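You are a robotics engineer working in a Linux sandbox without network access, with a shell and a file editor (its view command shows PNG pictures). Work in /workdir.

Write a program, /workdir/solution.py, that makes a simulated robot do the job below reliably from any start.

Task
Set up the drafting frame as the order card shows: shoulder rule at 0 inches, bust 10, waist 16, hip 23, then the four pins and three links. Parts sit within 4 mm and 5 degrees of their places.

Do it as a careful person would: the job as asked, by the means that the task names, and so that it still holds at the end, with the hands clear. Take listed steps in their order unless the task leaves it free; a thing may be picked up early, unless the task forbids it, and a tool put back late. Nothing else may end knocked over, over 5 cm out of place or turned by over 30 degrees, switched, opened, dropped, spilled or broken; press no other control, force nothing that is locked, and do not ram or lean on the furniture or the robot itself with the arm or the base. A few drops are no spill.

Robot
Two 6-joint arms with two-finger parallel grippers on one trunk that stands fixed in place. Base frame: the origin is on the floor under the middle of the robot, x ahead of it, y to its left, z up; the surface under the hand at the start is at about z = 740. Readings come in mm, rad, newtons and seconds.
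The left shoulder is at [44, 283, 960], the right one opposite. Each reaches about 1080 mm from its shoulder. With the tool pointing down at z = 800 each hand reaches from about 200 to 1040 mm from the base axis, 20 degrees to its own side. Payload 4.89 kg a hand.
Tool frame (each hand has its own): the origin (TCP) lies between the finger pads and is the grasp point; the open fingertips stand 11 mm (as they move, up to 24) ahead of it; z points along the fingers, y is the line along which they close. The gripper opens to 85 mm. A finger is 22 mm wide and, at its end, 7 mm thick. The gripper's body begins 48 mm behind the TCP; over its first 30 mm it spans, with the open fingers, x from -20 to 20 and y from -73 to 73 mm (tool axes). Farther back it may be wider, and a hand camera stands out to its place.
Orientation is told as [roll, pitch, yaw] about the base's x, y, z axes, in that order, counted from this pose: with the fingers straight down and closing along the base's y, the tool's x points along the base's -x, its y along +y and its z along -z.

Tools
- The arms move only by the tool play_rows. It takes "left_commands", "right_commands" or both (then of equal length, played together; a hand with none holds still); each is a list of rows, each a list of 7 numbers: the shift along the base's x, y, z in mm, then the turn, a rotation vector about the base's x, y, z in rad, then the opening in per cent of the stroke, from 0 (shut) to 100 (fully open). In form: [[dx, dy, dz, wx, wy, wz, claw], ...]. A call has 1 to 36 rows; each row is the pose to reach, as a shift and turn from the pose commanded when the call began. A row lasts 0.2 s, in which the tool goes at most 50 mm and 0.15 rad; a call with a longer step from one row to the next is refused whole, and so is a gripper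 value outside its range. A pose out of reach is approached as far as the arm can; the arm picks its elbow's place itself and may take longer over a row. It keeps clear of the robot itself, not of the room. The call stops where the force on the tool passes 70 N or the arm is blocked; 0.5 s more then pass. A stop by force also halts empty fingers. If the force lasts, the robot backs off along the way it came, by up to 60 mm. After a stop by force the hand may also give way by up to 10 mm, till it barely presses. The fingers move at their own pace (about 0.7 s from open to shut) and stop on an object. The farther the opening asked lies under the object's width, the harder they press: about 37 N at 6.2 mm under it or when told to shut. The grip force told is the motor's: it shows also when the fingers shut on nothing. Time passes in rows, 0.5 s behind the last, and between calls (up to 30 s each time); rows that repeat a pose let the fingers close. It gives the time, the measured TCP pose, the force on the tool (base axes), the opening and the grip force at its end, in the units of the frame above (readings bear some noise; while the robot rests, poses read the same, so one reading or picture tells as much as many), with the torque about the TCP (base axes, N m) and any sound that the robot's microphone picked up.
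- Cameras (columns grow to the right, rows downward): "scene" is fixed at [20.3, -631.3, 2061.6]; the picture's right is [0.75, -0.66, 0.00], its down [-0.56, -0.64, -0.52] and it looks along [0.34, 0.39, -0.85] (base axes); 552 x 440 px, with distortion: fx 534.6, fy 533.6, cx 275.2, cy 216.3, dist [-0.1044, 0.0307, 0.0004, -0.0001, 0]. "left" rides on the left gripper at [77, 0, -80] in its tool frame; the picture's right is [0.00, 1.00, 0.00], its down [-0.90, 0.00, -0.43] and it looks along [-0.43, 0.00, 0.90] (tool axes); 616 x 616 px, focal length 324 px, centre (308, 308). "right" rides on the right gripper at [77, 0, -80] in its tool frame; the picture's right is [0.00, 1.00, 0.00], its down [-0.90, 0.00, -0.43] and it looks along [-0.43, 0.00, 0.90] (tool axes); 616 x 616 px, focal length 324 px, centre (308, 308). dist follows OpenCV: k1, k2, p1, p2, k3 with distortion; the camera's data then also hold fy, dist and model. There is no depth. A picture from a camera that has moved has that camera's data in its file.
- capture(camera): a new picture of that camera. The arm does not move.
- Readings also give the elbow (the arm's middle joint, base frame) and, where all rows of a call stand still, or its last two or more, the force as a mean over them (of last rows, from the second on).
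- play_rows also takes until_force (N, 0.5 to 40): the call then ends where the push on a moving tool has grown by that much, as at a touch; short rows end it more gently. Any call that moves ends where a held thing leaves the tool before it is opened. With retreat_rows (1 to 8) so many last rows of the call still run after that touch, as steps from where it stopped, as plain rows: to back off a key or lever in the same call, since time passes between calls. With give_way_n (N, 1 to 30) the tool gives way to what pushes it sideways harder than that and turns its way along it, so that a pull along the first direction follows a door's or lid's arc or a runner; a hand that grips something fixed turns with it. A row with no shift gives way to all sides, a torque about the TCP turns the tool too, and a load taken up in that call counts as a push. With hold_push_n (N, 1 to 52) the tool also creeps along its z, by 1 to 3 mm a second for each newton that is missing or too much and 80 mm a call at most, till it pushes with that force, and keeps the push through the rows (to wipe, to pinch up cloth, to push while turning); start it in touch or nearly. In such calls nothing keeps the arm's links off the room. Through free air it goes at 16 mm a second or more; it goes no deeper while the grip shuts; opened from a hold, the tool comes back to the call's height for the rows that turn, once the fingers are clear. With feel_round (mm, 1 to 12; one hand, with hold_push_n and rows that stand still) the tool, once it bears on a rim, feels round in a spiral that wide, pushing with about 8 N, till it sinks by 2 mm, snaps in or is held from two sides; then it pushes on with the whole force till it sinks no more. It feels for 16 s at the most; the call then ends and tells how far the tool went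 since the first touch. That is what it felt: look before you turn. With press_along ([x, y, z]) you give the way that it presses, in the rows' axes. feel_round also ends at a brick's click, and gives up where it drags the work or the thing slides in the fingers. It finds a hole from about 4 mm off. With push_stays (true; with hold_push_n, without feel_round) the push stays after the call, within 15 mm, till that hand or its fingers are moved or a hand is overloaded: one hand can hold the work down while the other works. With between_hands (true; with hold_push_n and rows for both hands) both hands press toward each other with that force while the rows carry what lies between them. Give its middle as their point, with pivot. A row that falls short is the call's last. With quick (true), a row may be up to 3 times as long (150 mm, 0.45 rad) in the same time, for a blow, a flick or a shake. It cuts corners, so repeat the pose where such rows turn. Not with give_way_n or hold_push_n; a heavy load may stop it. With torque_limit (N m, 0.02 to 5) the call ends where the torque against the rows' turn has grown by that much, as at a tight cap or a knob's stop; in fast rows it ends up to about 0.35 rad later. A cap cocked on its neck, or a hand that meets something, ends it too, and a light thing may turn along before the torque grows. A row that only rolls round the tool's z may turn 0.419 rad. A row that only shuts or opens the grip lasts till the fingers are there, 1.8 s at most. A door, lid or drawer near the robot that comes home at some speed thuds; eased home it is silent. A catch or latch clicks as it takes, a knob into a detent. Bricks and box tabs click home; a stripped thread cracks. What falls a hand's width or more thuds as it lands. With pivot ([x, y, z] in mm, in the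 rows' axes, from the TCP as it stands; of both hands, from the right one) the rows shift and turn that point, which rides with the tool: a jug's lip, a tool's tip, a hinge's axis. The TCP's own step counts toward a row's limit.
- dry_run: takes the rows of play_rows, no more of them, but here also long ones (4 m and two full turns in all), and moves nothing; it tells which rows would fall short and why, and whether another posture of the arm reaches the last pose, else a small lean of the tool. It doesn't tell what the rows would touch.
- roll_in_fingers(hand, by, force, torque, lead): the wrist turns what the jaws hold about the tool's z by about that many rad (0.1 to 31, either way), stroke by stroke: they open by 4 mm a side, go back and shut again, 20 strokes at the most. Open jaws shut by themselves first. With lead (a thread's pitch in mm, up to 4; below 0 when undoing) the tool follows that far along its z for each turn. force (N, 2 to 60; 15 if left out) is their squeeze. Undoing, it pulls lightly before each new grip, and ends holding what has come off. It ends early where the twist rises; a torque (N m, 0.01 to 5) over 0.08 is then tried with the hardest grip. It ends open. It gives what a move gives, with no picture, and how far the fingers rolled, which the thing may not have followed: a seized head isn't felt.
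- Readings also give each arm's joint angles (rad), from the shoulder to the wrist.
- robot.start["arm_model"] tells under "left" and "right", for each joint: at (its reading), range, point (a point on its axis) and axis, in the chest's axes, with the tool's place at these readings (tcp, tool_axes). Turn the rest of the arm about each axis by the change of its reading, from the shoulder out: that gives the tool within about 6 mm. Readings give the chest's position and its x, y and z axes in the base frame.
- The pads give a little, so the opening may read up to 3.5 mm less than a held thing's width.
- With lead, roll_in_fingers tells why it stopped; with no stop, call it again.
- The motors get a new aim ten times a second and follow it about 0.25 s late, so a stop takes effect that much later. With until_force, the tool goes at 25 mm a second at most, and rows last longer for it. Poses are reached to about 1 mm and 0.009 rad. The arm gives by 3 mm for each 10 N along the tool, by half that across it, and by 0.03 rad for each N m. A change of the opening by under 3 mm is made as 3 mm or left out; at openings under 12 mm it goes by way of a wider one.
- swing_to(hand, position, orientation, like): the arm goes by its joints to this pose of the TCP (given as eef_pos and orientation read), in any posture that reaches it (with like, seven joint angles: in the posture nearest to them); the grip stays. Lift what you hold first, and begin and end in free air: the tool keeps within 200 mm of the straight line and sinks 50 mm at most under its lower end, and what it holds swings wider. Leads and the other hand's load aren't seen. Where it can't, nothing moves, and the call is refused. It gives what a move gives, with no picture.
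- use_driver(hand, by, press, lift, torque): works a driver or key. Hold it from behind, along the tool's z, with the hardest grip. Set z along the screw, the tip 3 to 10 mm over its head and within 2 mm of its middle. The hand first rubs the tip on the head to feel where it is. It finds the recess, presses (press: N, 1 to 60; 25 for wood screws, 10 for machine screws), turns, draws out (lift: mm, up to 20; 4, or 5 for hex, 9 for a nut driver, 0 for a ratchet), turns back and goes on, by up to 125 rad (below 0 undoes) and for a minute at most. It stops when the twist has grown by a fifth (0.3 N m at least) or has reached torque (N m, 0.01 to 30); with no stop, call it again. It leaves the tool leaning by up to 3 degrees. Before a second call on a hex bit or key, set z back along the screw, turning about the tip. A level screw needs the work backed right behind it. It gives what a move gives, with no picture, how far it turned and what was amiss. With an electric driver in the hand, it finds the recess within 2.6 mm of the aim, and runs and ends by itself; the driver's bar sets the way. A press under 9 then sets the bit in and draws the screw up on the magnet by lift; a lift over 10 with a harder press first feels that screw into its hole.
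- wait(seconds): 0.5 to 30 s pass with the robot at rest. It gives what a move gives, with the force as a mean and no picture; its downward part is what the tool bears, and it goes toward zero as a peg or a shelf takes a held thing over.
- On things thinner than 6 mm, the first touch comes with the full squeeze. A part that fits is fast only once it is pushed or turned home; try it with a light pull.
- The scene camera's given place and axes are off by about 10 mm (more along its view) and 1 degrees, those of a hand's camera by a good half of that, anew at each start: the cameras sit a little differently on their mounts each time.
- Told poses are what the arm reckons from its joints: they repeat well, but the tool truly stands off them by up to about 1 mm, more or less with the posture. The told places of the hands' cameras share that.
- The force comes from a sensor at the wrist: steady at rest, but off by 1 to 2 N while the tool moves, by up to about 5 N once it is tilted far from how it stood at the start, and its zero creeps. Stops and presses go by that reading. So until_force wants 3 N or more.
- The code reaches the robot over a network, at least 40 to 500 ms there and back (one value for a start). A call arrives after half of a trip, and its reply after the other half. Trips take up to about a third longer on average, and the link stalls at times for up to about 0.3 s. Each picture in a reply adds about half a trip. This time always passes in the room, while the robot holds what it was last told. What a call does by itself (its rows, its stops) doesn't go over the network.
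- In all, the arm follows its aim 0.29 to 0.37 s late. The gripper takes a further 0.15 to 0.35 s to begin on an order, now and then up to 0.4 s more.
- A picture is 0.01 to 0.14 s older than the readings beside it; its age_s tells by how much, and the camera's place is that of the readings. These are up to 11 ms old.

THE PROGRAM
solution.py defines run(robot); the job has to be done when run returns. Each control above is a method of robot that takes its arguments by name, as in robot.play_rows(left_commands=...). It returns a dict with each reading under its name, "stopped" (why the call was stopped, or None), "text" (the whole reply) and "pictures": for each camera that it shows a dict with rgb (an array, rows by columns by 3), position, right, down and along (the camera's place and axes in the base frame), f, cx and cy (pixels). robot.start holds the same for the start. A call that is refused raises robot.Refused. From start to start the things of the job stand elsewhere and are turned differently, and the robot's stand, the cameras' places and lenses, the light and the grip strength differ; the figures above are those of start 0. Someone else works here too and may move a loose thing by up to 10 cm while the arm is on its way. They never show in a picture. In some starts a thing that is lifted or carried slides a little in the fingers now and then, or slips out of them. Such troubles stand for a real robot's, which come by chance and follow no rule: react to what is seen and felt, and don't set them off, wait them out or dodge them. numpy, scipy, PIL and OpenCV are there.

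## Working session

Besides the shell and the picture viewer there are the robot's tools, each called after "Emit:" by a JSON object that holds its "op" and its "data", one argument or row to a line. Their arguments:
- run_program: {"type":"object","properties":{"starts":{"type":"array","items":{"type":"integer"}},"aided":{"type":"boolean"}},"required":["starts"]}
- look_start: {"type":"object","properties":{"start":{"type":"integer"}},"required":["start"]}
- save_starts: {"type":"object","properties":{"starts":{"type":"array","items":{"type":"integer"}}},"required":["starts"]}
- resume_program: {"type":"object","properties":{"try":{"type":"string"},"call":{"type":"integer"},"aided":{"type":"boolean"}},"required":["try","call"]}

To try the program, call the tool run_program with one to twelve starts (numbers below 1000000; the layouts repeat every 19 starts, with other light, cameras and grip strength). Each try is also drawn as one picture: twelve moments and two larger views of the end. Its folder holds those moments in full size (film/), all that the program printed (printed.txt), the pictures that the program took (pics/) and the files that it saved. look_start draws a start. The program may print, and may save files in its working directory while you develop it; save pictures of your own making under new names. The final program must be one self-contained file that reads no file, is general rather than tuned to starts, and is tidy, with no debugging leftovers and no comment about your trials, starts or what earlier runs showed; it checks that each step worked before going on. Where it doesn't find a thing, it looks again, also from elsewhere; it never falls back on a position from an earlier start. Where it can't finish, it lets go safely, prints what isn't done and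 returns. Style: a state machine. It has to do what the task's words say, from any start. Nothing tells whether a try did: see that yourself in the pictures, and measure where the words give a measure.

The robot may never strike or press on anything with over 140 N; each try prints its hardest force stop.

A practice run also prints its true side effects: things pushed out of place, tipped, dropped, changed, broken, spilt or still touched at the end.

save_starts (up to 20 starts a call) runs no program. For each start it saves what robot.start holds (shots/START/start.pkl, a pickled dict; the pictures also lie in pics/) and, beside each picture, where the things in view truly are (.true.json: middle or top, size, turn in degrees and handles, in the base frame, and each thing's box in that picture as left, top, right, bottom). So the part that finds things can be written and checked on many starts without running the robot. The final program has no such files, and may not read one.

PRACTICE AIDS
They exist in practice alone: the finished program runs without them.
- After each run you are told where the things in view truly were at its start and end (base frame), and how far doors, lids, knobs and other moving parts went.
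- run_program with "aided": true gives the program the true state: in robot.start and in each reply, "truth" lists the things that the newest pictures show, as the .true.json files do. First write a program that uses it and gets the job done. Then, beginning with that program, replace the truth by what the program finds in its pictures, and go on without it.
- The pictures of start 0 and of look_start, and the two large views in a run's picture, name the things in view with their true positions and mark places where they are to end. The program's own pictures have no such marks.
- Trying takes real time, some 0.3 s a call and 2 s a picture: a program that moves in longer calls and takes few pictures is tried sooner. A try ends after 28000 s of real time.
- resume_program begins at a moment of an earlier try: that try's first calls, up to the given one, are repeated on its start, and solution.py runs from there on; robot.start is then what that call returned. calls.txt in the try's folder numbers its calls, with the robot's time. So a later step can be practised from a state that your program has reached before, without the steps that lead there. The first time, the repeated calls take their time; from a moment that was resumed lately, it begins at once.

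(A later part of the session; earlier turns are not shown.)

Emit:
{"op": "run_program", "data": {
  "starts": [11,12,13,14,15,16,17,18],
  "aided": true
}}

```text
start 11: the program ran to its end; ended at 563 s after 347 calls; force stops 0; side effects: none; picture: runs/010_start11/film.png
truly, at the start (base frame, mm): drafting board middle [810.0, -104.0, 754.0], turned -89.0 degrees; white shoulder rule middle [834.0, 348.0, 757.0], turned -90.0 degrees; width pin middle [680.0, -621.0, 768.0], turned 90.0 degrees; yellow bust rule middle [833.0, 472.0, 757.0], turned -90.0 degrees; width pin middle [720.0, -702.0, 748.0], turned 3.0 degrees; green waist rule middle [834.0, 286.0, 757.0], turned -90.0 degrees; width pin middle [768.0, -660.0, 761.0], turned -98.0 degrees; blue hip rule middle [833.0, 410.0, 757.0], turned -90.0 degrees; width pin middle [860.0, -621.0, 768.0], turned 90.0 degrees; long link middle [800.0, -475.0, 760.0], turned 0.0 degrees; short link middle [800.0, -525.0, 760.0], turned 0.0 degrees; medium link middle [800.0, -575.0, 760.0], turned 0.0 degrees; link board middle [800.0, -553.0, 748.0], turned -90.0 degrees
truly, at the end (base frame, mm): drafting board middle [810.0, -104.0, 754.0], turned -89.0 degrees; white shoulder rule middle [813.0, 188.0, 759.0], turned -89.0 degrees; width pin middle [943.0, -66.0, 776.0], turned 136.0 degrees; yellow bust rule middle [817.0, -67.0, 759.0], turned -89.0 degrees; width pin middle [973.0, -393.0, 776.0], turned -118.0 degrees; green waist rule middle [819.0, -218.0, 759.0], turned -89.0 degrees; blue hip rule middle [822.0, -396.0, 759.0], turned -89.0 degrees; width pin middle [888.0, 188.0, 776.0], turned 166.0 degrees; long link middle [915.0, 62.0, 778.0], turned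 102.0 degrees; short link middle [918.0, -142.0, 787.0], turned -108.0 degrees; medium link middle [933.0, -304.0, 778.0], turned -66.0 degrees
303.9  778.6] r[ -0.3  -0.1 -65.8] far end:28/1.00 near end:12/0.25 side:231/0.69 TRUE [933.0, -304.0, 778.0] turn -66.0 tilt 0
    misfit [ 0.27 -1.22] [-0.5  0.1 -1.4] r[-0.3 -0.1  0.1]
   [view 119 right]
    refit medium link [ 932.2 -303.7  780. ] r[  0.    0.  -65.9] far end:43/0.95 near end:13/0.00 side:362/0.62 TRUE [933.0, -304.0, 778.0] turn -66.0 tilt 0
    refit medium link [ 932.6 -303.8  779. ] r[  0.6  -0.2 -65.9] far end:43/1.00 near end:12/0.25 side:361/0.62 TRUE [933.0, -304.0, 778.0] turn -66.0 tilt 0
    misfit [ 0.23 -0.69] [-0.7 -0.2 -1. ] r[ 0.6 -0.2  0. ]
    refit short link [ 918.3 -141.5  788.9] r[  -0.     0.  -107.8] far end:38/0.71 near end:20/0.80 side:174/0.74 TRUE [918.0, -142.0, 787.0] turn -108.0 tilt 0
    refit short link [ 918.6 -141.1  787.6] r[  -0.6   -0.1 -107.9] far end:30/0.80 near end:19/0.95 side:173/0.73 TRUE [918.0, -142.0, 787.0] turn -108.0 tilt 0
    misfit [ 0.57 -0.15] [ 0.5  0.4 -0.1] r[-0.   0.   0.1]
   [view 120 right]
   [view 121 right]
    refit shoulder rule [812.8 187.6 759.7] r[-0.   0.   0.7] far end:28/1.00 hole:135/1.00 side:127/1.00 TRUE [813.0, 188.0, 759.0] turn -89.0 tilt 0
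    skew shoulder 0.9
    refit shoulder rule [812.9 187.7 759.6] r[-0.   0.   0.7] far end:28/1.00 hole:135/0.99 side:127/1.00 TRUE [813.0, 188.0, 759.0] turn -89.0 tilt 0
    refit shoulder rule [812.8 187.4 760.1] r[-0.2  0.2  0.8] far end:28/1.00 hole:135/1.00 side:127/1.00 TRUE [813.0, 188.0, 759.0] turn -89.0 tilt 0
    misfit [0.56 0.03] [-0.2 -0.1  0. ] r[-0.   0.   0.2]
    refit bust rule [816.2 -66.7 760.4] r[-0.   0.1  0.5] far end:14/1.00 hole:112/0.99 side:141/0.97 TRUE [817.0, -67.0, 759.0] turn -89.0 tilt 0
    skew bust 2.0
    refit bust rule [816.4 -67.  759.7] r[-0.  -0.   0.5] far end:14/1.00 hole:112/0.99 side:141/0.95 TRUE [817.0, -67.0, 759.0] turn -89.0 tilt 0
    refit bust rule [816.2 -66.7 760.7] r[-0.6  0.3  0.4] far end:14/1.00 hole:112/1.00 side:141/0.97 TRUE [817.0, -67.0, 759.0] turn -89.0 tilt 0
    misfit [0.83 0.09] [-0.4 -0.4  0.1] r[-0.  -0.   0.1]
    refit long link [913.9  60.4 780. ] r[ -0.   -0.  -77.9] near end:40/0.90 side:330/0.75 TRUE [915.0, 62.0, 778.0] turn 102.0 tilt 0
    refit long link [914.8  61.5 778.4] r[ -1.    0.2 -77.7] near end:39/1.00 side:331/0.76 TRUE [915.0, 62.0, 778.0] turn 102.0 tilt 0
    misfit [ 1.53 -0.03] [ 0.7 -1.4 -0.1] r[-0. -0.  0.]
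CHOOSE  t=558
FINISH  t=558
Not done: the medium link may not be seated
real 549.817554473877 cpu 46.754964758

start 12: the program ran to its end; ended at 1084 s after 638 calls; force stops 0; side effects: none; picture: runs/010_start12/film.png
truly, at the start (base frame, mm): drafting board middle [717.0, 48.0, 754.0], turned -90.0 degrees; white shoulder rule middle [706.0, 488.0, 757.0], turned -89.0 degrees; width pin middle [582.0, -545.0, 748.0], turned -3.0 degrees; yellow bust rule middle [691.0, 609.0, 757.0], turned 96.0 degrees; width pin middle [660.0, -478.0, 768.0], turned 89.0 degrees; green waist rule middle [707.0, 426.0, 757.0], turned -89.0 degrees; width pin middle [708.0, -548.0, 748.0], turned -2.0 degrees; blue hip rule middle [706.0, 550.0, 757.0], turned -89.0 degrees; width pin middle [780.0, -481.0, 768.0], turned 89.0 degrees; long link middle [723.0, -334.0, 760.0], turned -1.0 degrees; short link middle [722.0, -384.0, 760.0], turned -1.0 degrees; medium link middle [721.0, -434.0, 760.0], turned -1.0 degrees; link board middle [721.0, -412.0, 748.0], turned -91.0 degrees; rule board middle [706.0, 519.0, 746.0], turned -89.0 degrees
truly, at the end (base frame, mm): drafting board middle [717.0, 48.0, 754.0], turned -90.0 degrees; white shoulder rule middle [726.0, 341.0, 759.0], turned -90.0 degrees; yellow bust rule middle [725.0, 87.0, 759.0], turned -90.0 degrees; width pin middle [850.0, 87.0, 776.0], turned 136.0 degrees; green waist rule middle [724.0, -65.0, 759.0], turned -90.0 degrees; blue hip rule middle [724.0, -243.0, 759.0], turned -90.0 degrees; width pin middle [801.0, 342.0, 776.0], turned 150.0 degrees; long link middle [825.0, 214.0, 778.0], turned 101.0 degrees; short link middle [825.0, 11.0, 787.0], turned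 72.0 degrees; medium link middle [837.0, -154.0, 778.0], turned -67.0 degrees; rule board middle [706.0, 519.0, 746.0], turned -89.0 degrees
93 TRUE [724.0, -243.0, 759.0] turn -90.0 tilt 0
    refit hip rule [ 722.8 -243.   758. ] r[-0.2  0.2  0. ] far end:3/0.67 hole:154/0.99 side:145/0.97 TRUE [724.0, -243.0, 759.0] turn -90.0 tilt 0
    misfit [ 0.97 -0.02] [-1.   0.3 -0.2] r[0.  0.1 0.1]
    refit medium link [ 835.1 -153.2  779.5] r[  0.    0.  -66.7] far end:31/0.71 near end:11/0.36 side:232/0.65 TRUE [837.0, -154.0, 778.0] turn -67.0 tilt 0
    refit medium link [ 835.8 -154.   778. ] r[ -0.3   0.8 -66.5] far end:29/0.97 near end:10/0.50 side:233/0.65 TRUE [837.0, -154.0, 778.0] turn -67.0 tilt 0
    misfit [ 1.31 -0.13] [-0.2 -0.8 -1.5] r[-0.3  0.8  0.3]
    refit short link [822.7  11.2 788.4] r[   0.    0. -108.] far end:40/0.70 near end:4/0.25 side:175/0.59 TRUE [825.0, 11.0, 787.0] turn 72.0 tilt 0
    refit short link [823.   11.7 786.7] r[  -0.3   -0.1 -108.3] far end:32/0.84 near end:4/0.75 side:165/0.62 TRUE [825.0, 11.0, 787.0] turn 72.0 tilt 0
    misfit [ 1.97 -0.1 ] [ 0.1 -1.2 -0.1] r[0.  0.  0.5]
   [view 202 left]
   [view 203 left]
    refit shoulder rule [725.4 340.2 759.2] r[-0.   0.1  0.1] far end:28/1.00 hole:151/1.00 side:114/0.99 TRUE [726.0, 341.0, 759.0] turn -90.0 tilt 0
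    skew shoulder 0.3
    refit shoulder rule [725.3 340.  759.8] r[-0.   0.1  0. ] far end:28/1.00 hole:151/1.00 side:113/0.99 TRUE [726.0, 341.0, 759.0] turn -90.0 tilt 0
    refit shoulder rule [725.4 340.2 759.2] r[-0.1  0.   0.1] far end:28/1.00 hole:151/1.00 side:114/1.00 TRUE [726.0, 341.0, 759.0] turn -90.0 tilt 0
    misfit [0.8  0.03] [-0.6 -0.4 -0.1] r[-0.   0.1  0.1]
    refit bust rule [724.7  85.3 759. ] r[0.  0.1 0.1] far end:18/0.94 hole:154/0.95 side:131/0.92 TRUE [725.0, 87.0, 759.0] turn -90.0 tilt 0
    skew bust 0.5
    refit bust rule [724.7  85.8 759.8] r[0.  0.  0.1] far end:18/0.94 hole:154/0.95 side:131/0.89 TRUE [725.0, 87.0, 759.0] turn -90.0 tilt 0
    refit bust rule [724.7  85.2 758.9] r[0.3 0.  0.1] far end:18/0.94 hole:154/0.94 side:131/0.92 TRUE [725.0, 87.0, 759.0] turn -90.0 tilt 0
    misfit [ 1.13 -0.03] [-0.7 -0.1 -0.1] r[0.  0.  0.3]
    refit long link [824.8 212.5 780.4] r[ -0.   -0.  -78.9] near end:29/0.93 side:324/0.69 TRUE [825.0, 214.0, 778.0] turn 101.0 tilt 0
    refit long link [824.9 212.9 779.7] r[  0.3  -0.3 -78.9] near end:29/1.00 side:325/0.69 TRUE [825.0, 214.0, 778.0] turn 101.0 tilt 0
    misfit [1.18 0.  ] [ 0.2 -1.1 -0.1] r[-0. -0. -0.]
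CHOOSE  t=1079
FINISH  t=1079
The drafting frame is set up.
real 1110.8289980888367 cpu 70.997479942

start 13: the program ran to its end; ended at 844 s after 479 calls; force stops 0; side effects: none; picture: runs/010_start13/film.png
truly, at the start (base frame, mm): drafting board middle [755.0, -94.0, 754.0], turned -91.0 degrees; white shoulder rule middle [768.0, 352.0, 757.0], turned -90.0 degrees; width pin middle [646.0, -632.0, 768.0], turned 94.0 degrees; yellow bust rule middle [738.0, 504.0, 755.0], turned -83.0 degrees; width pin middle [705.0, -628.0, 768.0], turned 94.0 degrees; green waist rule middle [768.0, 290.0, 757.0], turned -90.0 degrees; width pin middle [758.0, -708.0, 748.0], turned -171.0 degrees; blue hip rule middle [768.0, 414.0, 757.0], turned -90.0 degrees; width pin middle [825.0, -619.0, 768.0], turned 94.0 degrees; long link middle [787.0, -483.0, 760.0], turned -174.0 degrees; short link middle [759.0, -528.0, 760.0], turned 4.0 degrees; medium link middle [762.0, -578.0, 760.0], turned 4.0 degrees; link board middle [761.0, -556.0, 748.0], turned -86.0 degrees; rule board middle [768.0, 383.0, 746.0], turned -90.0 degrees
truly, at the end (base frame, mm): drafting board middle [755.0, -94.0, 754.0], turned -91.0 degrees; white shoulder rule middle [768.0, 199.0, 759.0], turned -91.0 degrees; yellow bust rule middle [763.0, -56.0, 759.0], turned -91.0 degrees; width pin middle [888.0, -60.0, 776.0], turned 133.0 degrees; green waist rule middle [760.0, -209.0, 759.0], turned -91.0 degrees; blue hip rule middle [756.0, -386.0, 759.0], turned -91.0 degrees; width pin middle [843.0, 197.0, 776.0], turned 162.0 degrees; long link middle [866.0, 70.0, 778.0], turned -80.0 degrees; short link middle [861.0, -135.0, 787.0], turned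 70.0 degrees; medium link middle [871.0, -299.0, 778.0], turned -68.0 degrees
6.0, -386.0, 759.0] turn -91.0 tilt 0
    refit hip rule [ 755.8 -384.9  760.8] r[-0.7  0.2 -1.5] far end:5/0.60 hole:154/0.99 side:136/0.96 TRUE [756.0, -386.0, 759.0] turn -91.0 tilt 0
    misfit [0.4  0.07] [ 0.2 -0.3  0.1] r[-0. -0.  0.]
    refit medium link [ 870.4 -298.8  780.1] r[ -0.   0. -68.] far end:24/1.00 near end:9/0.33 side:228/0.61 TRUE [871.0, -299.0, 778.0] turn -68.0 tilt 0
    refit medium link [ 870.7 -299.5  779.5] r[ -0.7   0.4 -67.9] far end:24/0.96 near end:9/0.78 side:229/0.62 TRUE [871.0, -299.0, 778.0] turn -68.0 tilt 0
    misfit [ 0.13 -0.03] [-0.6  0.1 -0. ] r[-0.  0. -0.]
    refit short link [ 861.4 -134.7  789. ] r[   0.     0.  -109.7] far end:43/0.79 near end:17/0.71 side:188/0.68 TRUE [861.0, -135.0, 787.0] turn 70.0 tilt 0
    refit short link [ 861.6 -134.4  787.8] r[   0.2   -0.2 -109.8] far end:44/0.80 near end:16/0.94 side:184/0.69 TRUE [861.0, -135.0, 787.0] turn 70.0 tilt 0
    misfit [ 0.06 -0.15] [ 0.1 -0.  -0.2] r[0. 0. 0.]
   [view 157 right]
   [view 158 right]
    refit shoulder rule [768.1 199.1 760.2] r[ 0.   0.  -1.1] far end:28/1.00 hole:147/1.00 side:140/0.99 TRUE [768.0, 199.0, 759.0] turn -91.0 tilt 0
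    skew shoulder 0.8
    refit shoulder rule [768.2 199.4 759.7] r[ 0.  -0.  -1.1] far end:28/1.00 hole:147/1.00 side:140/0.99 TRUE [768.0, 199.0, 759.0] turn -91.0 tilt 0
    refit shoulder rule [768.1 198.9 760.5] r[-0.1  0.2 -1. ] far end:28/1.00 hole:147/1.00 side:140/0.99 TRUE [768.0, 199.0, 759.0] turn -91.0 tilt 0
    misfit [0.76 0.04] [-0.7  0.3  0.1] r[ 0. -0.  0.]
    refit bust rule [762.4 -55.7 760.3] r[-0.  -0.1 -1.5] far end:14/1.00 hole:118/1.00 side:88/0.97 TRUE [763.0, -56.0, 759.0] turn -91.0 tilt 0
    skew bust 0.7
    refit bust rule [762.6 -56.  759.7] r[-0.  -0.1 -1.5] far end:14/1.00 hole:117/1.00 side:88/0.98 TRUE [763.0, -56.0, 759.0] turn -91.0 tilt 0
    refit bust rule [762.4 -55.8 760.2] r[-0.5 -0.1 -1.5] far end:14/1.00 hole:117/1.00 side:88/0.97 TRUE [763.0, -56.0, 759.0] turn -91.0 tilt 0
    misfit [0.53 0.01] [-0.5 -0.2  0.1] r[-0.  -0.1 -0. ]
    refit long link [865.7  69.5 780. ] r[  0.   -0.  -80.1] near end:37/1.00 side:332/0.69 TRUE [866.0, 70.0, 778.0] turn -80.0 tilt 0
    refit long link [866.1  70.  779.1] r[  0.2   0.1 -80.1] near end:37/1.00 side:333/0.70 TRUE [866.0, 70.0, 778.0] turn -80.0 tilt 0
    misfit [ 0.5  -0.02] [-0.2 -0.4 -0.1] r[ 0.  -0.  -0.1]
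CHOOSE  t=838
FINISH  t=838
The drafting frame is set up.
real 804.5210223197937 cpu 47.255947153

start 14: the program ran to its end; ended at 575 s after 311 calls; force stops 0; side effects: none; picture: runs/010_start14/film.png
truly, at the start (base frame, mm): drafting board middle [678.0, 63.0, 754.0], turned -90.0 degrees; white shoulder rule middle [668.0, 502.0, 757.0], turned -90.0 degrees; width pin middle [501.0, -533.0, 748.0], turned -4.0 degrees; yellow bust rule middle [668.0, 626.0, 757.0], turned -90.0 degrees; width pin middle [553.0, -535.0, 748.0], turned 5.0 degrees; green waist rule middle [668.0, 440.0, 757.0], turned -90.0 degrees; width pin middle [640.0, -463.0, 768.0], turned 89.0 degrees; blue hip rule middle [668.0, 564.0, 757.0], turned -90.0 degrees; width pin middle [785.0, -511.0, 761.0], turned 21.0 degrees; long link middle [642.0, -317.0, 760.0], turned -1.0 degrees; short link middle [641.0, -367.0, 760.0], turned -1.0 degrees; medium link middle [641.0, -417.0, 760.0], turned -1.0 degrees; link board middle [641.0, -395.0, 748.0], turned -91.0 degrees
truly, at the end (base frame, mm): drafting board middle [678.0, 63.0, 754.0], turned -90.0 degrees; white shoulder rule middle [683.0, 355.0, 759.0], turned -90.0 degrees; yellow bust rule middle [685.0, 101.0, 759.0], turned -90.0 degrees; green waist rule middle [686.0, -51.0, 759.0], turned -89.0 degrees; width pin middle [758.0, 355.0, 776.0], turned 151.0 degrees; blue hip rule middle [687.0, -229.0, 759.0], turned -89.0 degrees; width pin middle [811.0, 103.0, 776.0], turned 129.0 degrees; long link middle [784.0, 229.0, 778.0], turned -78.0 degrees; short link middle [785.0, 26.0, 787.0], turned 72.0 degrees; medium link middle [800.0, -139.0, 778.0], turned -67.0 degrees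; rule board middle [668.0, 533.0, 746.0], turned -90.0 degrees; link board middle [641.0, -395.0, 748.0], turned -91.0 degrees
87.0, -229.0, 759.0] turn -89.0 tilt 0
    refit hip rule [ 687.2 -229.1  758.8] r[-0.3  0.3  0.4] far end:3/0.33 hole:154/1.00 side:147/0.97 TRUE [687.0, -229.0, 759.0] turn -89.0 tilt 0
    misfit [0.33 0.03] [-0.3  0.1 -0.1] r[0.  0.  0.1]
    refit medium link [ 799.2 -138.3  779.7] r[ -0.    0.  -66.5] far end:28/0.79 near end:8/0.00 side:238/0.69 TRUE [800.0, -139.0, 778.0] turn -67.0 tilt 0
    refit medium link [ 800.  -139.5  778.5] r[ -0.8   0.9 -66.3] far end:27/0.93 near end:7/0.86 side:238/0.65 TRUE [800.0, -139.0, 778.0] turn -67.0 tilt 0
    misfit [ 0.35 -0.01] [-0.9 -0.1 -0. ] r[-0.   0.  -0.1]
    refit short link [785.3  26.  788.6] r[   0.    0. -108.] far end:40/0.78 near end:18/0.83 side:177/0.62 TRUE [785.0, 26.0, 787.0] turn 72.0 tilt 0
    refit short link [785.5  26.5 787.3] r[  -0.2    0.2 -108.2] far end:31/0.87 near end:17/0.76 side:164/0.62 TRUE [785.0, 26.0, 787.0] turn 72.0 tilt 0
    misfit [ 0.37 -0.11] [-0.  -0.3 -0.1] r[0.  0.  0.1]
   [view 109 left]
   [view 110 left]
    refit shoulder rule [683.2 354.7 759.8] r[ 0.  -0.1  0.3] far end:28/1.00 hole:154/0.95 side:134/0.99 TRUE [683.0, 355.0, 759.0] turn -90.0 tilt 0
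    skew shoulder 0.9
    refit shoulder rule [683.2 355.2 758.8] r[ 0.  -0.1  0.3] far end:28/1.00 hole:154/0.93 side:134/0.94 TRUE [683.0, 355.0, 759.0] turn -90.0 tilt 0
    refit shoulder rule [683.2 354.6 760.2] r[0.6 0.2 0.3] far end:28/1.00 hole:154/0.95 side:134/0.99 TRUE [683.0, 355.0, 759.0] turn -90.0 tilt 0
    misfit [0.54 0.06] [-0.3  0.2  0.2] r[ 0.  -0.1  0.3]
    refit bust rule [684.9 102.3 759.9] r[-0.  -0.1  0.5] far end:23/0.70 hole:154/0.94 side:138/0.99 TRUE [685.0, 101.0, 759.0] turn -90.0 tilt 0
    skew bust 1.1
    refit bust rule [684.9 101.6 758.8] r[-0.  -0.   0.5] far end:23/0.91 hole:154/0.94 side:136/0.94 TRUE [685.0, 101.0, 759.0] turn -90.0 tilt 0
    refit bust rule [684.9 102.5 760.2] r[-0.7  0.1  0.3] far end:23/0.74 hole:154/0.95 side:137/0.99 TRUE [685.0, 101.0, 759.0] turn -90.0 tilt 0
    misfit [0.42 0.08] [ 0.  -0.5  0.1] r[-0.  -0.  -0.1]
    refit long link [784.1 228.8 779.1] r[  0.    0.  -78.3] near end:38/0.97 side:337/0.75 TRUE [784.0, 229.0, 778.0] turn -78.0 tilt 0
    refit long link [784.4 229.2 777.1] r[  0.6   0.6 -78.2] near end:39/1.00 side:339/0.75 TRUE [784.0, 229.0, 778.0] turn -78.0 tilt 0
    misfit [ 0.49 -0.05] [ 0.3 -0.4 -0.1] r[ 0.   0.  -0.1]
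CHOOSE  t=570
FINISH  t=570
The drafting frame is set up.
real 546.1306965351105 cpu 37.669410622

start 15: the program ran to its end; ended at 482 s after 275 calls; force stops 0; side effects: none; picture: runs/010_start15/film.png
truly, at the start (base frame, mm): drafting board middle [717.0, 58.0, 754.0], turned -91.0 degrees; white shoulder rule middle [718.0, 502.0, 757.0], turned -90.0 degrees; width pin middle [531.0, -448.0, 761.0], turned -19.0 degrees; yellow bust rule middle [718.0, 626.0, 757.0], turned -90.0 degrees; width pin middle [584.0, -511.0, 761.0], turned -56.0 degrees; green waist rule middle [718.0, 440.0, 757.0], turned -90.0 degrees; width pin middle [700.0, -471.0, 768.0], turned 90.0 degrees; blue hip rule middle [718.0, 564.0, 757.0], turned -90.0 degrees; width pin middle [760.0, -471.0, 768.0], turned 90.0 degrees; long link middle [700.0, -325.0, 760.0], turned 0.0 degrees; short link middle [700.0, -375.0, 760.0], turned 0.0 degrees; medium link middle [700.0, -425.0, 760.0], turned 0.0 degrees; rule board middle [718.0, 533.0, 746.0], turned -90.0 degrees; link board middle [700.0, -403.0, 748.0], turned -90.0 degrees
truly, at the end (base frame, mm): drafting board middle [717.0, 58.0, 754.0], turned -91.0 degrees; white shoulder rule middle [729.0, 351.0, 759.0], turned -91.0 degrees; yellow bust rule middle [725.0, 96.0, 759.0], turned -91.0 degrees; green waist rule middle [722.0, -56.0, 759.0], turned -91.0 degrees; width pin middle [850.0, 94.0, 776.0], turned 132.0 degrees; blue hip rule middle [720.0, -234.0, 759.0], turned -91.0 degrees; width pin middle [804.0, 350.0, 776.0], turned 148.0 degrees; long link middle [827.0, 223.0, 778.0], turned 100.0 degrees; short link middle [824.0, 19.0, 787.0], turned 70.0 degrees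; medium link middle [834.0, -146.0, 778.0], turned -68.0 degrees; rule board middle [718.0, 533.0, 746.0], turned -90.0 degrees
 TRUE [720.0, -234.0, 759.0] turn -91.0 tilt 0
    refit hip rule [ 720.5 -233.7  758.4] r[-0.3  0.2 -0.9] far end:5/0.60 hole:154/0.99 side:142/0.99 TRUE [720.0, -234.0, 759.0] turn -91.0 tilt 0
    misfit [0.61 0.  ] [ 0.6  0.2 -0.1] r[0. 0. 0.]
    refit medium link [ 833.7 -145.2  779.5] r[  0.    0.  -67.9] far end:27/0.78 near end:9/0.11 side:232/0.65 TRUE [834.0, -146.0, 778.0] turn -68.0 tilt 0
    refit medium link [ 834.3 -146.3  778.5] r[ -0.1   0.9 -67.8] far end:27/0.93 near end:7/0.86 side:233/0.67 TRUE [834.0, -146.0, 778.0] turn -68.0 tilt 0
    misfit [ 0.28 -0.01] [-1.3 -0.  -0. ] r[ 0.   0.  -0.1]
    refit short link [824.   18.6 788.4] r[   0.     0.  -109.3] far end:41/0.68 near end:11/0.64 side:179/0.54 TRUE [824.0, 19.0, 787.0] turn 70.0 tilt 0
    refit short link [824.4  19.2 786.6] r[  -0.2    0.1 -109.6] far end:31/0.87 near end:8/0.88 side:169/0.64 TRUE [824.0, 19.0, 787.0] turn 70.0 tilt 0
    misfit [ 0.28 -1.8 ] [-0.4  0.1 -1.9] r[-0.2  0.1 -0.1]
   [view 97 left]
   [view 98 left]
    refit shoulder rule [729.4 351.4 759.7] r[ 0.   0.  -0.8] far end:28/1.00 hole:154/0.99 side:131/0.98 TRUE [729.0, 351.0, 759.0] turn -91.0 tilt 0
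    skew shoulder 0.9
    refit shoulder rule [729.4 351.6 759.3] r[ 0.  -0.  -0.8] far end:28/1.00 hole:154/0.98 side:131/0.98 TRUE [729.0, 351.0, 759.0] turn -91.0 tilt 0
    refit shoulder rule [729.4 351.3 760. ] r[ 0.3  0.3 -0.8] far end:28/1.00 hole:154/0.99 side:131/0.98 TRUE [729.0, 351.0, 759.0] turn -91.0 tilt 0
    misfit [0.82 0.03] [0.5 0.3 0. ] r[ 0.  -0.  -0.1]
    refit bust rule [724.8  96.8 759.5] r[-0.  0. -1.] far end:20/0.95 hole:154/0.99 side:134/0.96 TRUE [725.0, 96.0, 759.0] turn -91.0 tilt 0
    skew bust 0.1
    refit bust rule [724.8  96.7 759.3] r[-0.   0.  -0.9] far end:20/0.95 hole:154/0.99 side:134/0.96 TRUE [725.0, 96.0, 759.0] turn -91.0 tilt 0
    refit bust rule [724.9  96.9 759.7] r[-0.1  0.2 -1.1] far end:20/0.95 hole:154/1.00 side:134/0.95 TRUE [725.0, 96.0, 759.0] turn -91.0 tilt 0
    misfit [0.21 0.04] [ 0.2 -0.1  0. ] r[-0.  0.  0.]
    refit long link [827.1 222.5 779.6] r[ -0.   -0.  -79.9] near end:33/0.91 side:331/0.69 TRUE [827.0, 223.0, 778.0] turn 100.0 tilt 0
    refit long link [827.4 223.3 777.4] r[ -0.1   0.2 -79.9] near end:32/1.00 side:334/0.69 TRUE [827.0, 223.0, 778.0] turn 100.0 tilt 0
    misfit [ 0.72 -0.07] [-0.   0.2 -0.1] r[-0.  -0.  -0.2]
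CHOOSE  t=477
FINISH  t=477
The drafting frame is set up.
real 457.98481845855713 cpu 42.804254588

start 16: the program ran to its end; ended at 626 s after 318 calls; force stops 0; side effects: none; picture: runs/010_start16/film.png
truly, at the start (base frame, mm): drafting board middle [766.0, 50.0, 754.0], turned -92.0 degrees; white shoulder rule middle [755.0, 493.0, 757.0], turned -91.0 degrees; width pin middle [640.0, -470.0, 768.0], turned 91.0 degrees; yellow bust rule middle [757.0, 617.0, 757.0], turned -91.0 degrees; width pin middle [679.0, -508.0, 761.0], turned -1.0 degrees; green waist rule middle [754.0, 431.0, 757.0], turned -91.0 degrees; width pin middle [760.0, -469.0, 768.0], turned 91.0 degrees; blue hip rule middle [756.0, 555.0, 757.0], turned -91.0 degrees; width pin middle [892.0, -552.0, 748.0], turned 1.0 degrees; long link middle [759.0, -323.0, 760.0], turned 1.0 degrees; short link middle [759.0, -373.0, 760.0], turned 1.0 degrees; medium link middle [760.0, -423.0, 760.0], turned 1.0 degrees; link board middle [759.0, -401.0, 748.0], turned -89.0 degrees
truly, at the end (base frame, mm): drafting board middle [766.0, 50.0, 754.0], turned -92.0 degrees; white shoulder rule middle [783.0, 342.0, 759.0], turned -92.0 degrees; width pin middle [901.0, 85.0, 776.0], turned 132.0 degrees; yellow bust rule middle [776.0, 88.0, 759.0], turned -92.0 degrees; green waist rule middle [770.0, -65.0, 759.0], turned -92.0 degrees; width pin middle [858.0, 340.0, 776.0], turned 147.0 degrees; blue hip rule middle [765.0, -242.0, 759.0], turned -92.0 degrees; long link middle [879.0, 213.0, 778.0], turned 100.0 degrees; short link middle [874.0, 9.0, 787.0], turned -110.0 degrees; medium link middle [881.0, -157.0, 778.0], turned -68.0 degrees
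/0.99 side:124/0.92 TRUE [765.0, -242.0, 759.0] turn -92.0 tilt 0
    refit hip rule [ 765.2 -242.6  759.8] r[-0.2  0.1 -1.7] hole:154/0.99 side:124/0.92 TRUE [765.0, -242.0, 759.0] turn -92.0 tilt 0
    misfit [0.85 0.03] [-0.7 -0.2  0. ] r[-0.   0.   0.1]
    refit medium link [ 881.1 -156.7  780. ] r[  0.    0.  -68.2] far end:31/0.94 near end:11/0.09 side:238/0.69 TRUE [881.0, -157.0, 778.0] turn -68.0 tilt 0
    refit medium link [ 881.6 -157.4  779.4] r[ -0.2   0.5 -68.1] far end:31/1.00 near end:11/0.45 side:237/0.70 TRUE [881.0, -157.0, 778.0] turn -68.0 tilt 0
    misfit [ 0.26 -0.  ] [-0.8  0.2 -0. ] r[0.  0.  0.1]
    refit short link [873.4   8.6 789. ] r[  -0.     0.  -109.7] far end:45/0.89 near end:1/1.00 side:189/0.71 TRUE [874.0, 9.0, 787.0] turn -110.0 tilt 0
    refit short link [873.5   8.7 788.7] r[  -0.6   -0.  -109.8] far end:44/0.91 side:189/0.72 TRUE [874.0, 9.0, 787.0] turn -110.0 tilt 0
    misfit [ 0.31 -0.03] [-0.6  0.1 -0. ] r[-0.   0.   0.1]
   [view 111 left]
   [view 112 left]
    refit shoulder rule [783.2 341.9 758.7] r[ 0.   0.2 -1.5] far end:28/1.00 hole:157/1.00 side:124/0.98 TRUE [783.0, 342.0, 759.0] turn -92.0 tilt 0
    skew shoulder 0.0
    refit shoulder rule [783.  341.6 759.6] r[-0.   0.1 -1.5] far end:28/1.00 hole:154/0.98 side:123/0.98 TRUE [783.0, 342.0, 759.0] turn -92.0 tilt 0
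    refit shoulder rule [783.2 341.9 758.7] r[ 0.3  0.2 -1.4] far end:28/1.00 hole:157/1.00 side:124/0.98 TRUE [783.0, 342.0, 759.0] turn -92.0 tilt 0
    misfit [0.93 0.06] [-0.2 -0.6 -0.2] r[-0.   0.1  0.1]
    refit bust rule [776.2  88.1 758.4] r[ 0.   0.2 -1.6] far end:26/0.73 hole:151/0.99 side:133/0.92 TRUE [776.0, 88.0, 759.0] turn -92.0 tilt 0
    skew bust 0.1
    refit bust rule [776.1  88.8 759.6] r[ 0.   0.1 -1.6] far end:26/0.69 hole:151/0.96 side:133/0.87 TRUE [776.0, 88.0, 759.0] turn -92.0 tilt 0
    refit bust rule [776.2  88.  758.2] r[-0.1  0.1 -1.6] far end:26/0.73 hole:151/0.99 side:133/0.92 TRUE [776.0, 88.0, 759.0] turn -92.0 tilt 0
    misfit [0.5  0.02] [ 0.1  0.6 -0.2] r[0.  0.1 0. ]
    refit long link [879.1 211.7 780.2] r[ -0.   -0.  -80.2] near end:31/0.94 side:334/0.64 TRUE [879.0, 213.0, 778.0] turn 100.0 tilt 0
    refit long link [879.8 212.8 777.4] r[ -0.4   0.  -80.2] near end:30/1.00 side:335/0.58 TRUE [879.0, 213.0, 778.0] turn 100.0 tilt 0
    misfit [ 0.99 -0.01] [ 0.5 -0.7 -0. ] r[-0.  -0.   0.1]
CHOOSE  t=621
FINISH  t=621
The drafting frame is set up.
real 599.175507068634 cpu 56.099628867

start 17: the program ran to its end; ended at 870 s after 491 calls; force stops 0; side effects: none; picture: runs/010_start17/film.png
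truly, at the start (base frame, mm): drafting board middle [761.0, -85.0, 754.0], turned -90.0 degrees; white shoulder rule middle [768.0, 352.0, 757.0], turned -90.0 degrees; width pin middle [690.0, -657.0, 761.0], turned 53.0 degrees; yellow bust rule middle [768.0, 476.0, 757.0], turned -90.0 degrees; width pin middle [690.0, -614.0, 768.0], turned 94.0 degrees; green waist rule middle [768.0, 290.0, 757.0], turned -90.0 degrees; width pin middle [750.0, -610.0, 768.0], turned 94.0 degrees; blue hip rule middle [768.0, 414.0, 757.0], turned -90.0 degrees; width pin middle [779.0, -704.0, 748.0], turned -180.0 degrees; long link middle [740.0, -464.0, 760.0], turned 4.0 degrees; short link middle [743.0, -514.0, 760.0], turned 4.0 degrees; medium link middle [747.0, -564.0, 760.0], turned 4.0 degrees; link board middle [745.0, -542.0, 748.0], turned -86.0 degrees; rule board middle [768.0, 383.0, 746.0], turned -90.0 degrees
truly, at the end (base frame, mm): drafting board middle [761.0, -85.0, 754.0], turned -90.0 degrees; white shoulder rule middle [769.0, 207.0, 759.0], turned -90.0 degrees; width pin middle [895.0, -47.0, 776.0], turned 157.0 degrees; yellow bust rule middle [769.0, -47.0, 759.0], turned -90.0 degrees; width pin middle [844.0, -200.0, 776.0], turned 119.0 degrees; green waist rule middle [769.0, -199.0, 759.0], turned -90.0 degrees; width pin middle [843.0, 207.0, 776.0], turned 164.0 degrees; blue hip rule middle [769.0, -376.0, 759.0], turned -90.0 degrees; width pin middle [920.0, -375.0, 776.0], turned 58.0 degrees; long link middle [869.0, 81.0, 778.0], turned 101.0 degrees; short link middle [869.0, -123.0, 787.0], turned -109.0 degrees; medium link middle [882.0, -287.0, 778.0], turned -67.0 degrees
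] turn -90.0 tilt 0
    refit hip rule [ 768.3 -374.6  760.5] r[-0.5  0.1 -0.2] far end:1/0.00 hole:154/0.79 side:146/0.97 TRUE [769.0, -376.0, 759.0] turn -90.0 tilt 0
    misfit [1.48 0.05] [0.  0.6 0.1] r[-0.  -0.  -0.3]
    refit medium link [ 881.2 -286.   780.1] r[  0.    0.  -66.7] far end:29/0.83 near end:12/0.17 side:220/0.49 TRUE [882.0, -287.0, 778.0] turn -67.0 tilt 0
    refit medium link [ 882.  -286.5  778.4] r[ -0.2   0.  -66.7] far end:29/0.86 near end:9/0.33 side:219/0.50 TRUE [882.0, -287.0, 778.0] turn -67.0 tilt 0
    misfit [ 1.13 -1.74] [-0.4  1.  -1.8] r[-0.2  0.  -0.1]
    refit short link [ 869.5 -122.8  789.1] r[  -0.    -0.  -108.4] far end:45/0.53 near end:7/0.29 side:174/0.43 TRUE [869.0, -123.0, 787.0] turn -109.0 tilt 0
    refit short link [ 869.9 -121.3  785.3] r[  -0.    -0.4 -108.7] far end:28/0.54 near end:8/0.88 side:166/0.70 TRUE [869.0, -123.0, 787.0] turn -109.0 tilt 0
    misfit [ 0.55 -3.26] [-2.1  0.3 -3.9] r[-0.  -0.4 -0.2]
   [view 162 right]
   [view 163 right]
    refit shoulder rule [768.9 207.6 759.8] r[ 0.   0.1 -0.2] far end:28/1.00 hole:147/0.99 side:135/0.99 TRUE [769.0, 207.0, 759.0] turn -90.0 tilt 0
    skew shoulder 0.1
    refit shoulder rule [768.8 207.7 759.7] r[ 0.   0.  -0.3] far end:28/1.00 hole:147/0.97 side:135/0.99 TRUE [769.0, 207.0, 759.0] turn -90.0 tilt 0
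    refit shoulder rule [768.9 207.4 760.2] r[-0.   0.3 -0.1] far end:28/1.00 hole:147/0.95 side:135/0.99 TRUE [769.0, 207.0, 759.0] turn -90.0 tilt 0
    misfit [0.89 0.06] [-0.8  0.1  0. ] r[ 0.   0.  -0.1]
    refit bust rule [767.7 -45.5 760.1] r[-0.  -0.  -0.3] far end:17/0.82 hole:122/0.77 side:146/0.97 TRUE [769.0, -47.0, 759.0] turn -90.0 tilt 0
    skew bust 0.5
    refit bust rule [767.8 -45.6 759.7] r[-0.  -0.  -0.3] far end:16/0.88 hole:122/0.80 side:146/0.96 TRUE [769.0, -47.0, 759.0] turn -90.0 tilt 0
    refit bust rule [767.8 -45.5 760.1] r[-1.1  0.1 -0.4] far end:16/0.88 hole:122/0.76 side:146/0.97 TRUE [769.0, -47.0, 759.0] turn -90.0 tilt 0
    misfit [1.68 0.04] [-1.1  0.5  0.1] r[-0.  -0.  -0.3]
    refit long link [868.5  80.4 780.1] r[ -0.   -0.  -78.9] near end:39/0.90 side:329/0.61 TRUE [869.0, 81.0, 778.0] turn 101.0 tilt 0
    refit long link [869.9  82.2 776.1] r[ -0.1   0.6 -78.6] near end:36/0.78 side:331/0.72 TRUE [869.0, 81.0, 778.0] turn 101.0 tilt 0
    misfit [ 1.15 -0.04] [-0.1 -1.  -0.1] r[-0. -0. -0.]
CHOOSE  t=864
FINISH  t=864
The drafting frame is set up.
real 867.9357652664185 cpu 49.886663211

start 18: the program ran to its end; ended at 515 s after 274 calls; force stops 0; side effects: none; picture: runs/010_start18/film.png
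truly, at the start (base frame, mm): drafting board middle [718.0, -97.0, 754.0], turned -89.0 degrees; white shoulder rule middle [725.0, 347.0, 757.0], turned -90.0 degrees; width pin middle [532.0, -656.0, 761.0], turned -115.0 degrees; yellow bust rule middle [712.0, 505.0, 755.0], turned -107.0 degrees; width pin middle [624.0, -660.0, 761.0], turned -6.0 degrees; green waist rule middle [725.0, 285.0, 757.0], turned -90.0 degrees; width pin middle [750.0, -717.0, 761.0], turned -47.0 degrees; blue hip rule middle [725.0, 409.0, 757.0], turned -90.0 degrees; width pin middle [823.0, -702.0, 748.0], turned -177.0 degrees; long link middle [706.0, -471.0, 760.0], turned 1.0 degrees; short link middle [707.0, -521.0, 760.0], turned 1.0 degrees; medium link middle [708.0, -571.0, 760.0], turned 1.0 degrees; link board middle [708.0, -549.0, 748.0], turned -89.0 degrees; rule board middle [725.0, 378.0, 746.0], turned -90.0 degrees
truly, at the end (base frame, mm): drafting board middle [718.0, -97.0, 754.0], turned -89.0 degrees; white shoulder rule middle [721.0, 196.0, 759.0], turned -89.0 degrees; yellow bust rule middle [725.0, -58.0, 759.0], turned -89.0 degrees; green waist rule middle [727.0, -211.0, 759.0], turned -89.0 degrees; blue hip rule middle [730.0, -388.0, 759.0], turned -89.0 degrees; width pin middle [881.0, -385.0, 776.0], turned -28.0 degrees; long link middle [823.0, 70.0, 778.0], turned 102.0 degrees; short link middle [826.0, -133.0, 787.0], turned 72.0 degrees; medium link middle [841.0, -297.0, 778.0], turned -66.0 degrees; link board middle [708.0, -549.0, 748.0], turned -89.0 degrees
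 -388.0, 759.0] turn -89.0 tilt 0
    refit hip rule [ 729.8 -388.2  759.2] r[-0.4  0.1  0.9] far end:4/0.50 hole:154/1.00 side:144/0.98 TRUE [730.0, -388.0, 759.0] turn -89.0 tilt 0
    misfit [ 0.32 -0.01] [ 0.1  0.2 -0.1] r[-0.  0. -0.]
    refit medium link [ 840.4 -296.3  780. ] r[ -0.    0.  -65.8] far end:27/0.89 near end:11/0.27 side:237/0.70 TRUE [841.0, -297.0, 778.0] turn -66.0 tilt 0
    refit medium link [ 841.1 -297.5  779.5] r[ -0.2   1.  -65.6] far end:27/0.89 near end:9/0.78 side:235/0.70 TRUE [841.0, -297.0, 778.0] turn -66.0 tilt 0
    misfit [ 0.24 -0.02] [-1.6 -0.2 -0. ] r[-0.  0.  0.]
    refit short link [ 825.9 -133.   788.9] r[   0.     0.  -107.5] far end:42/0.79 near end:12/0.83 side:169/0.62 TRUE [826.0, -133.0, 787.0] turn 72.0 tilt 0
    refit short link [ 826.1 -132.5  787.8] r[  -0.1    0.2 -107.7] far end:34/0.88 near end:12/0.75 side:161/0.61 TRUE [826.0, -133.0, 787.0] turn 72.0 tilt 0
    misfit [ 0.15 -0.09] [ 0.5 -0.1 -0.1] r[ 0.   0.  -0.1]
   [view 99 right]
   [view 100 right]
    refit shoulder rule [721.1 195.7 759.7] r[-0.  -0.   0.9] far end:28/1.00 hole:147/1.00 side:122/1.00 TRUE [721.0, 196.0, 759.0] turn -89.0 tilt 0
    skew shoulder 0.1
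    refit shoulder rule [721.2 195.7 759.6] r[-0.  -0.   0.9] far end:28/1.00 hole:147/1.00 side:122/1.00 TRUE [721.0, 196.0, 759.0] turn -89.0 tilt 0
    refit shoulder rule [721.1 195.7 759.7] r[-0.  -0.   0.9] far end:28/1.00 hole:148/1.00 side:122/1.00 TRUE [721.0, 196.0, 759.0] turn -89.0 tilt 0
    misfit [ 0.31 -0.01] [0.3 0.  0. ] r[-0.  -0.   0.1]
    refit bust rule [725.  -57.7 759.6] r[-0.   0.1  1.1] far end:21/1.00 hole:130/1.00 side:96/1.00 TRUE [725.0, -58.0, 759.0] turn -89.0 tilt 0
    skew bust 1.0
    refit bust rule [725.  -57.7 759.6] r[-0.   0.   1.1] far end:20/1.00 hole:130/1.00 side:96/1.00 TRUE [725.0, -58.0, 759.0] turn -89.0 tilt 0
    refit bust rule [725.  -57.7 759.7] r[-0.4  0.1  1. ] far end:21/1.00 hole:130/1.00 side:96/1.00 TRUE [725.0, -58.0, 759.0] turn -89.0 tilt 0
    misfit [0.26 0.04] [0.2 0.1 0. ] r[-0.  0. -0.]
    refit long link [822.8  69.4 780. ] r[ -0.   -0.  -77.8] near end:35/0.97 side:332/0.68 TRUE [823.0, 70.0, 778.0] turn 102.0 tilt 0
    refit long link [823.   70.  779.4] r[ -0.2  -0.1 -77.8] near end:35/1.00 side:332/0.67 TRUE [823.0, 70.0, 778.0] turn 102.0 tilt 0
    misfit [ 0.44 -0.03] [ 1.2 -0.4 -0.1] r[-0. -0.  0.]
CHOOSE  t=509
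FINISH  t=509
The drafting frame is set up.
real 465.88209199905396 cpu 27.46863835
```

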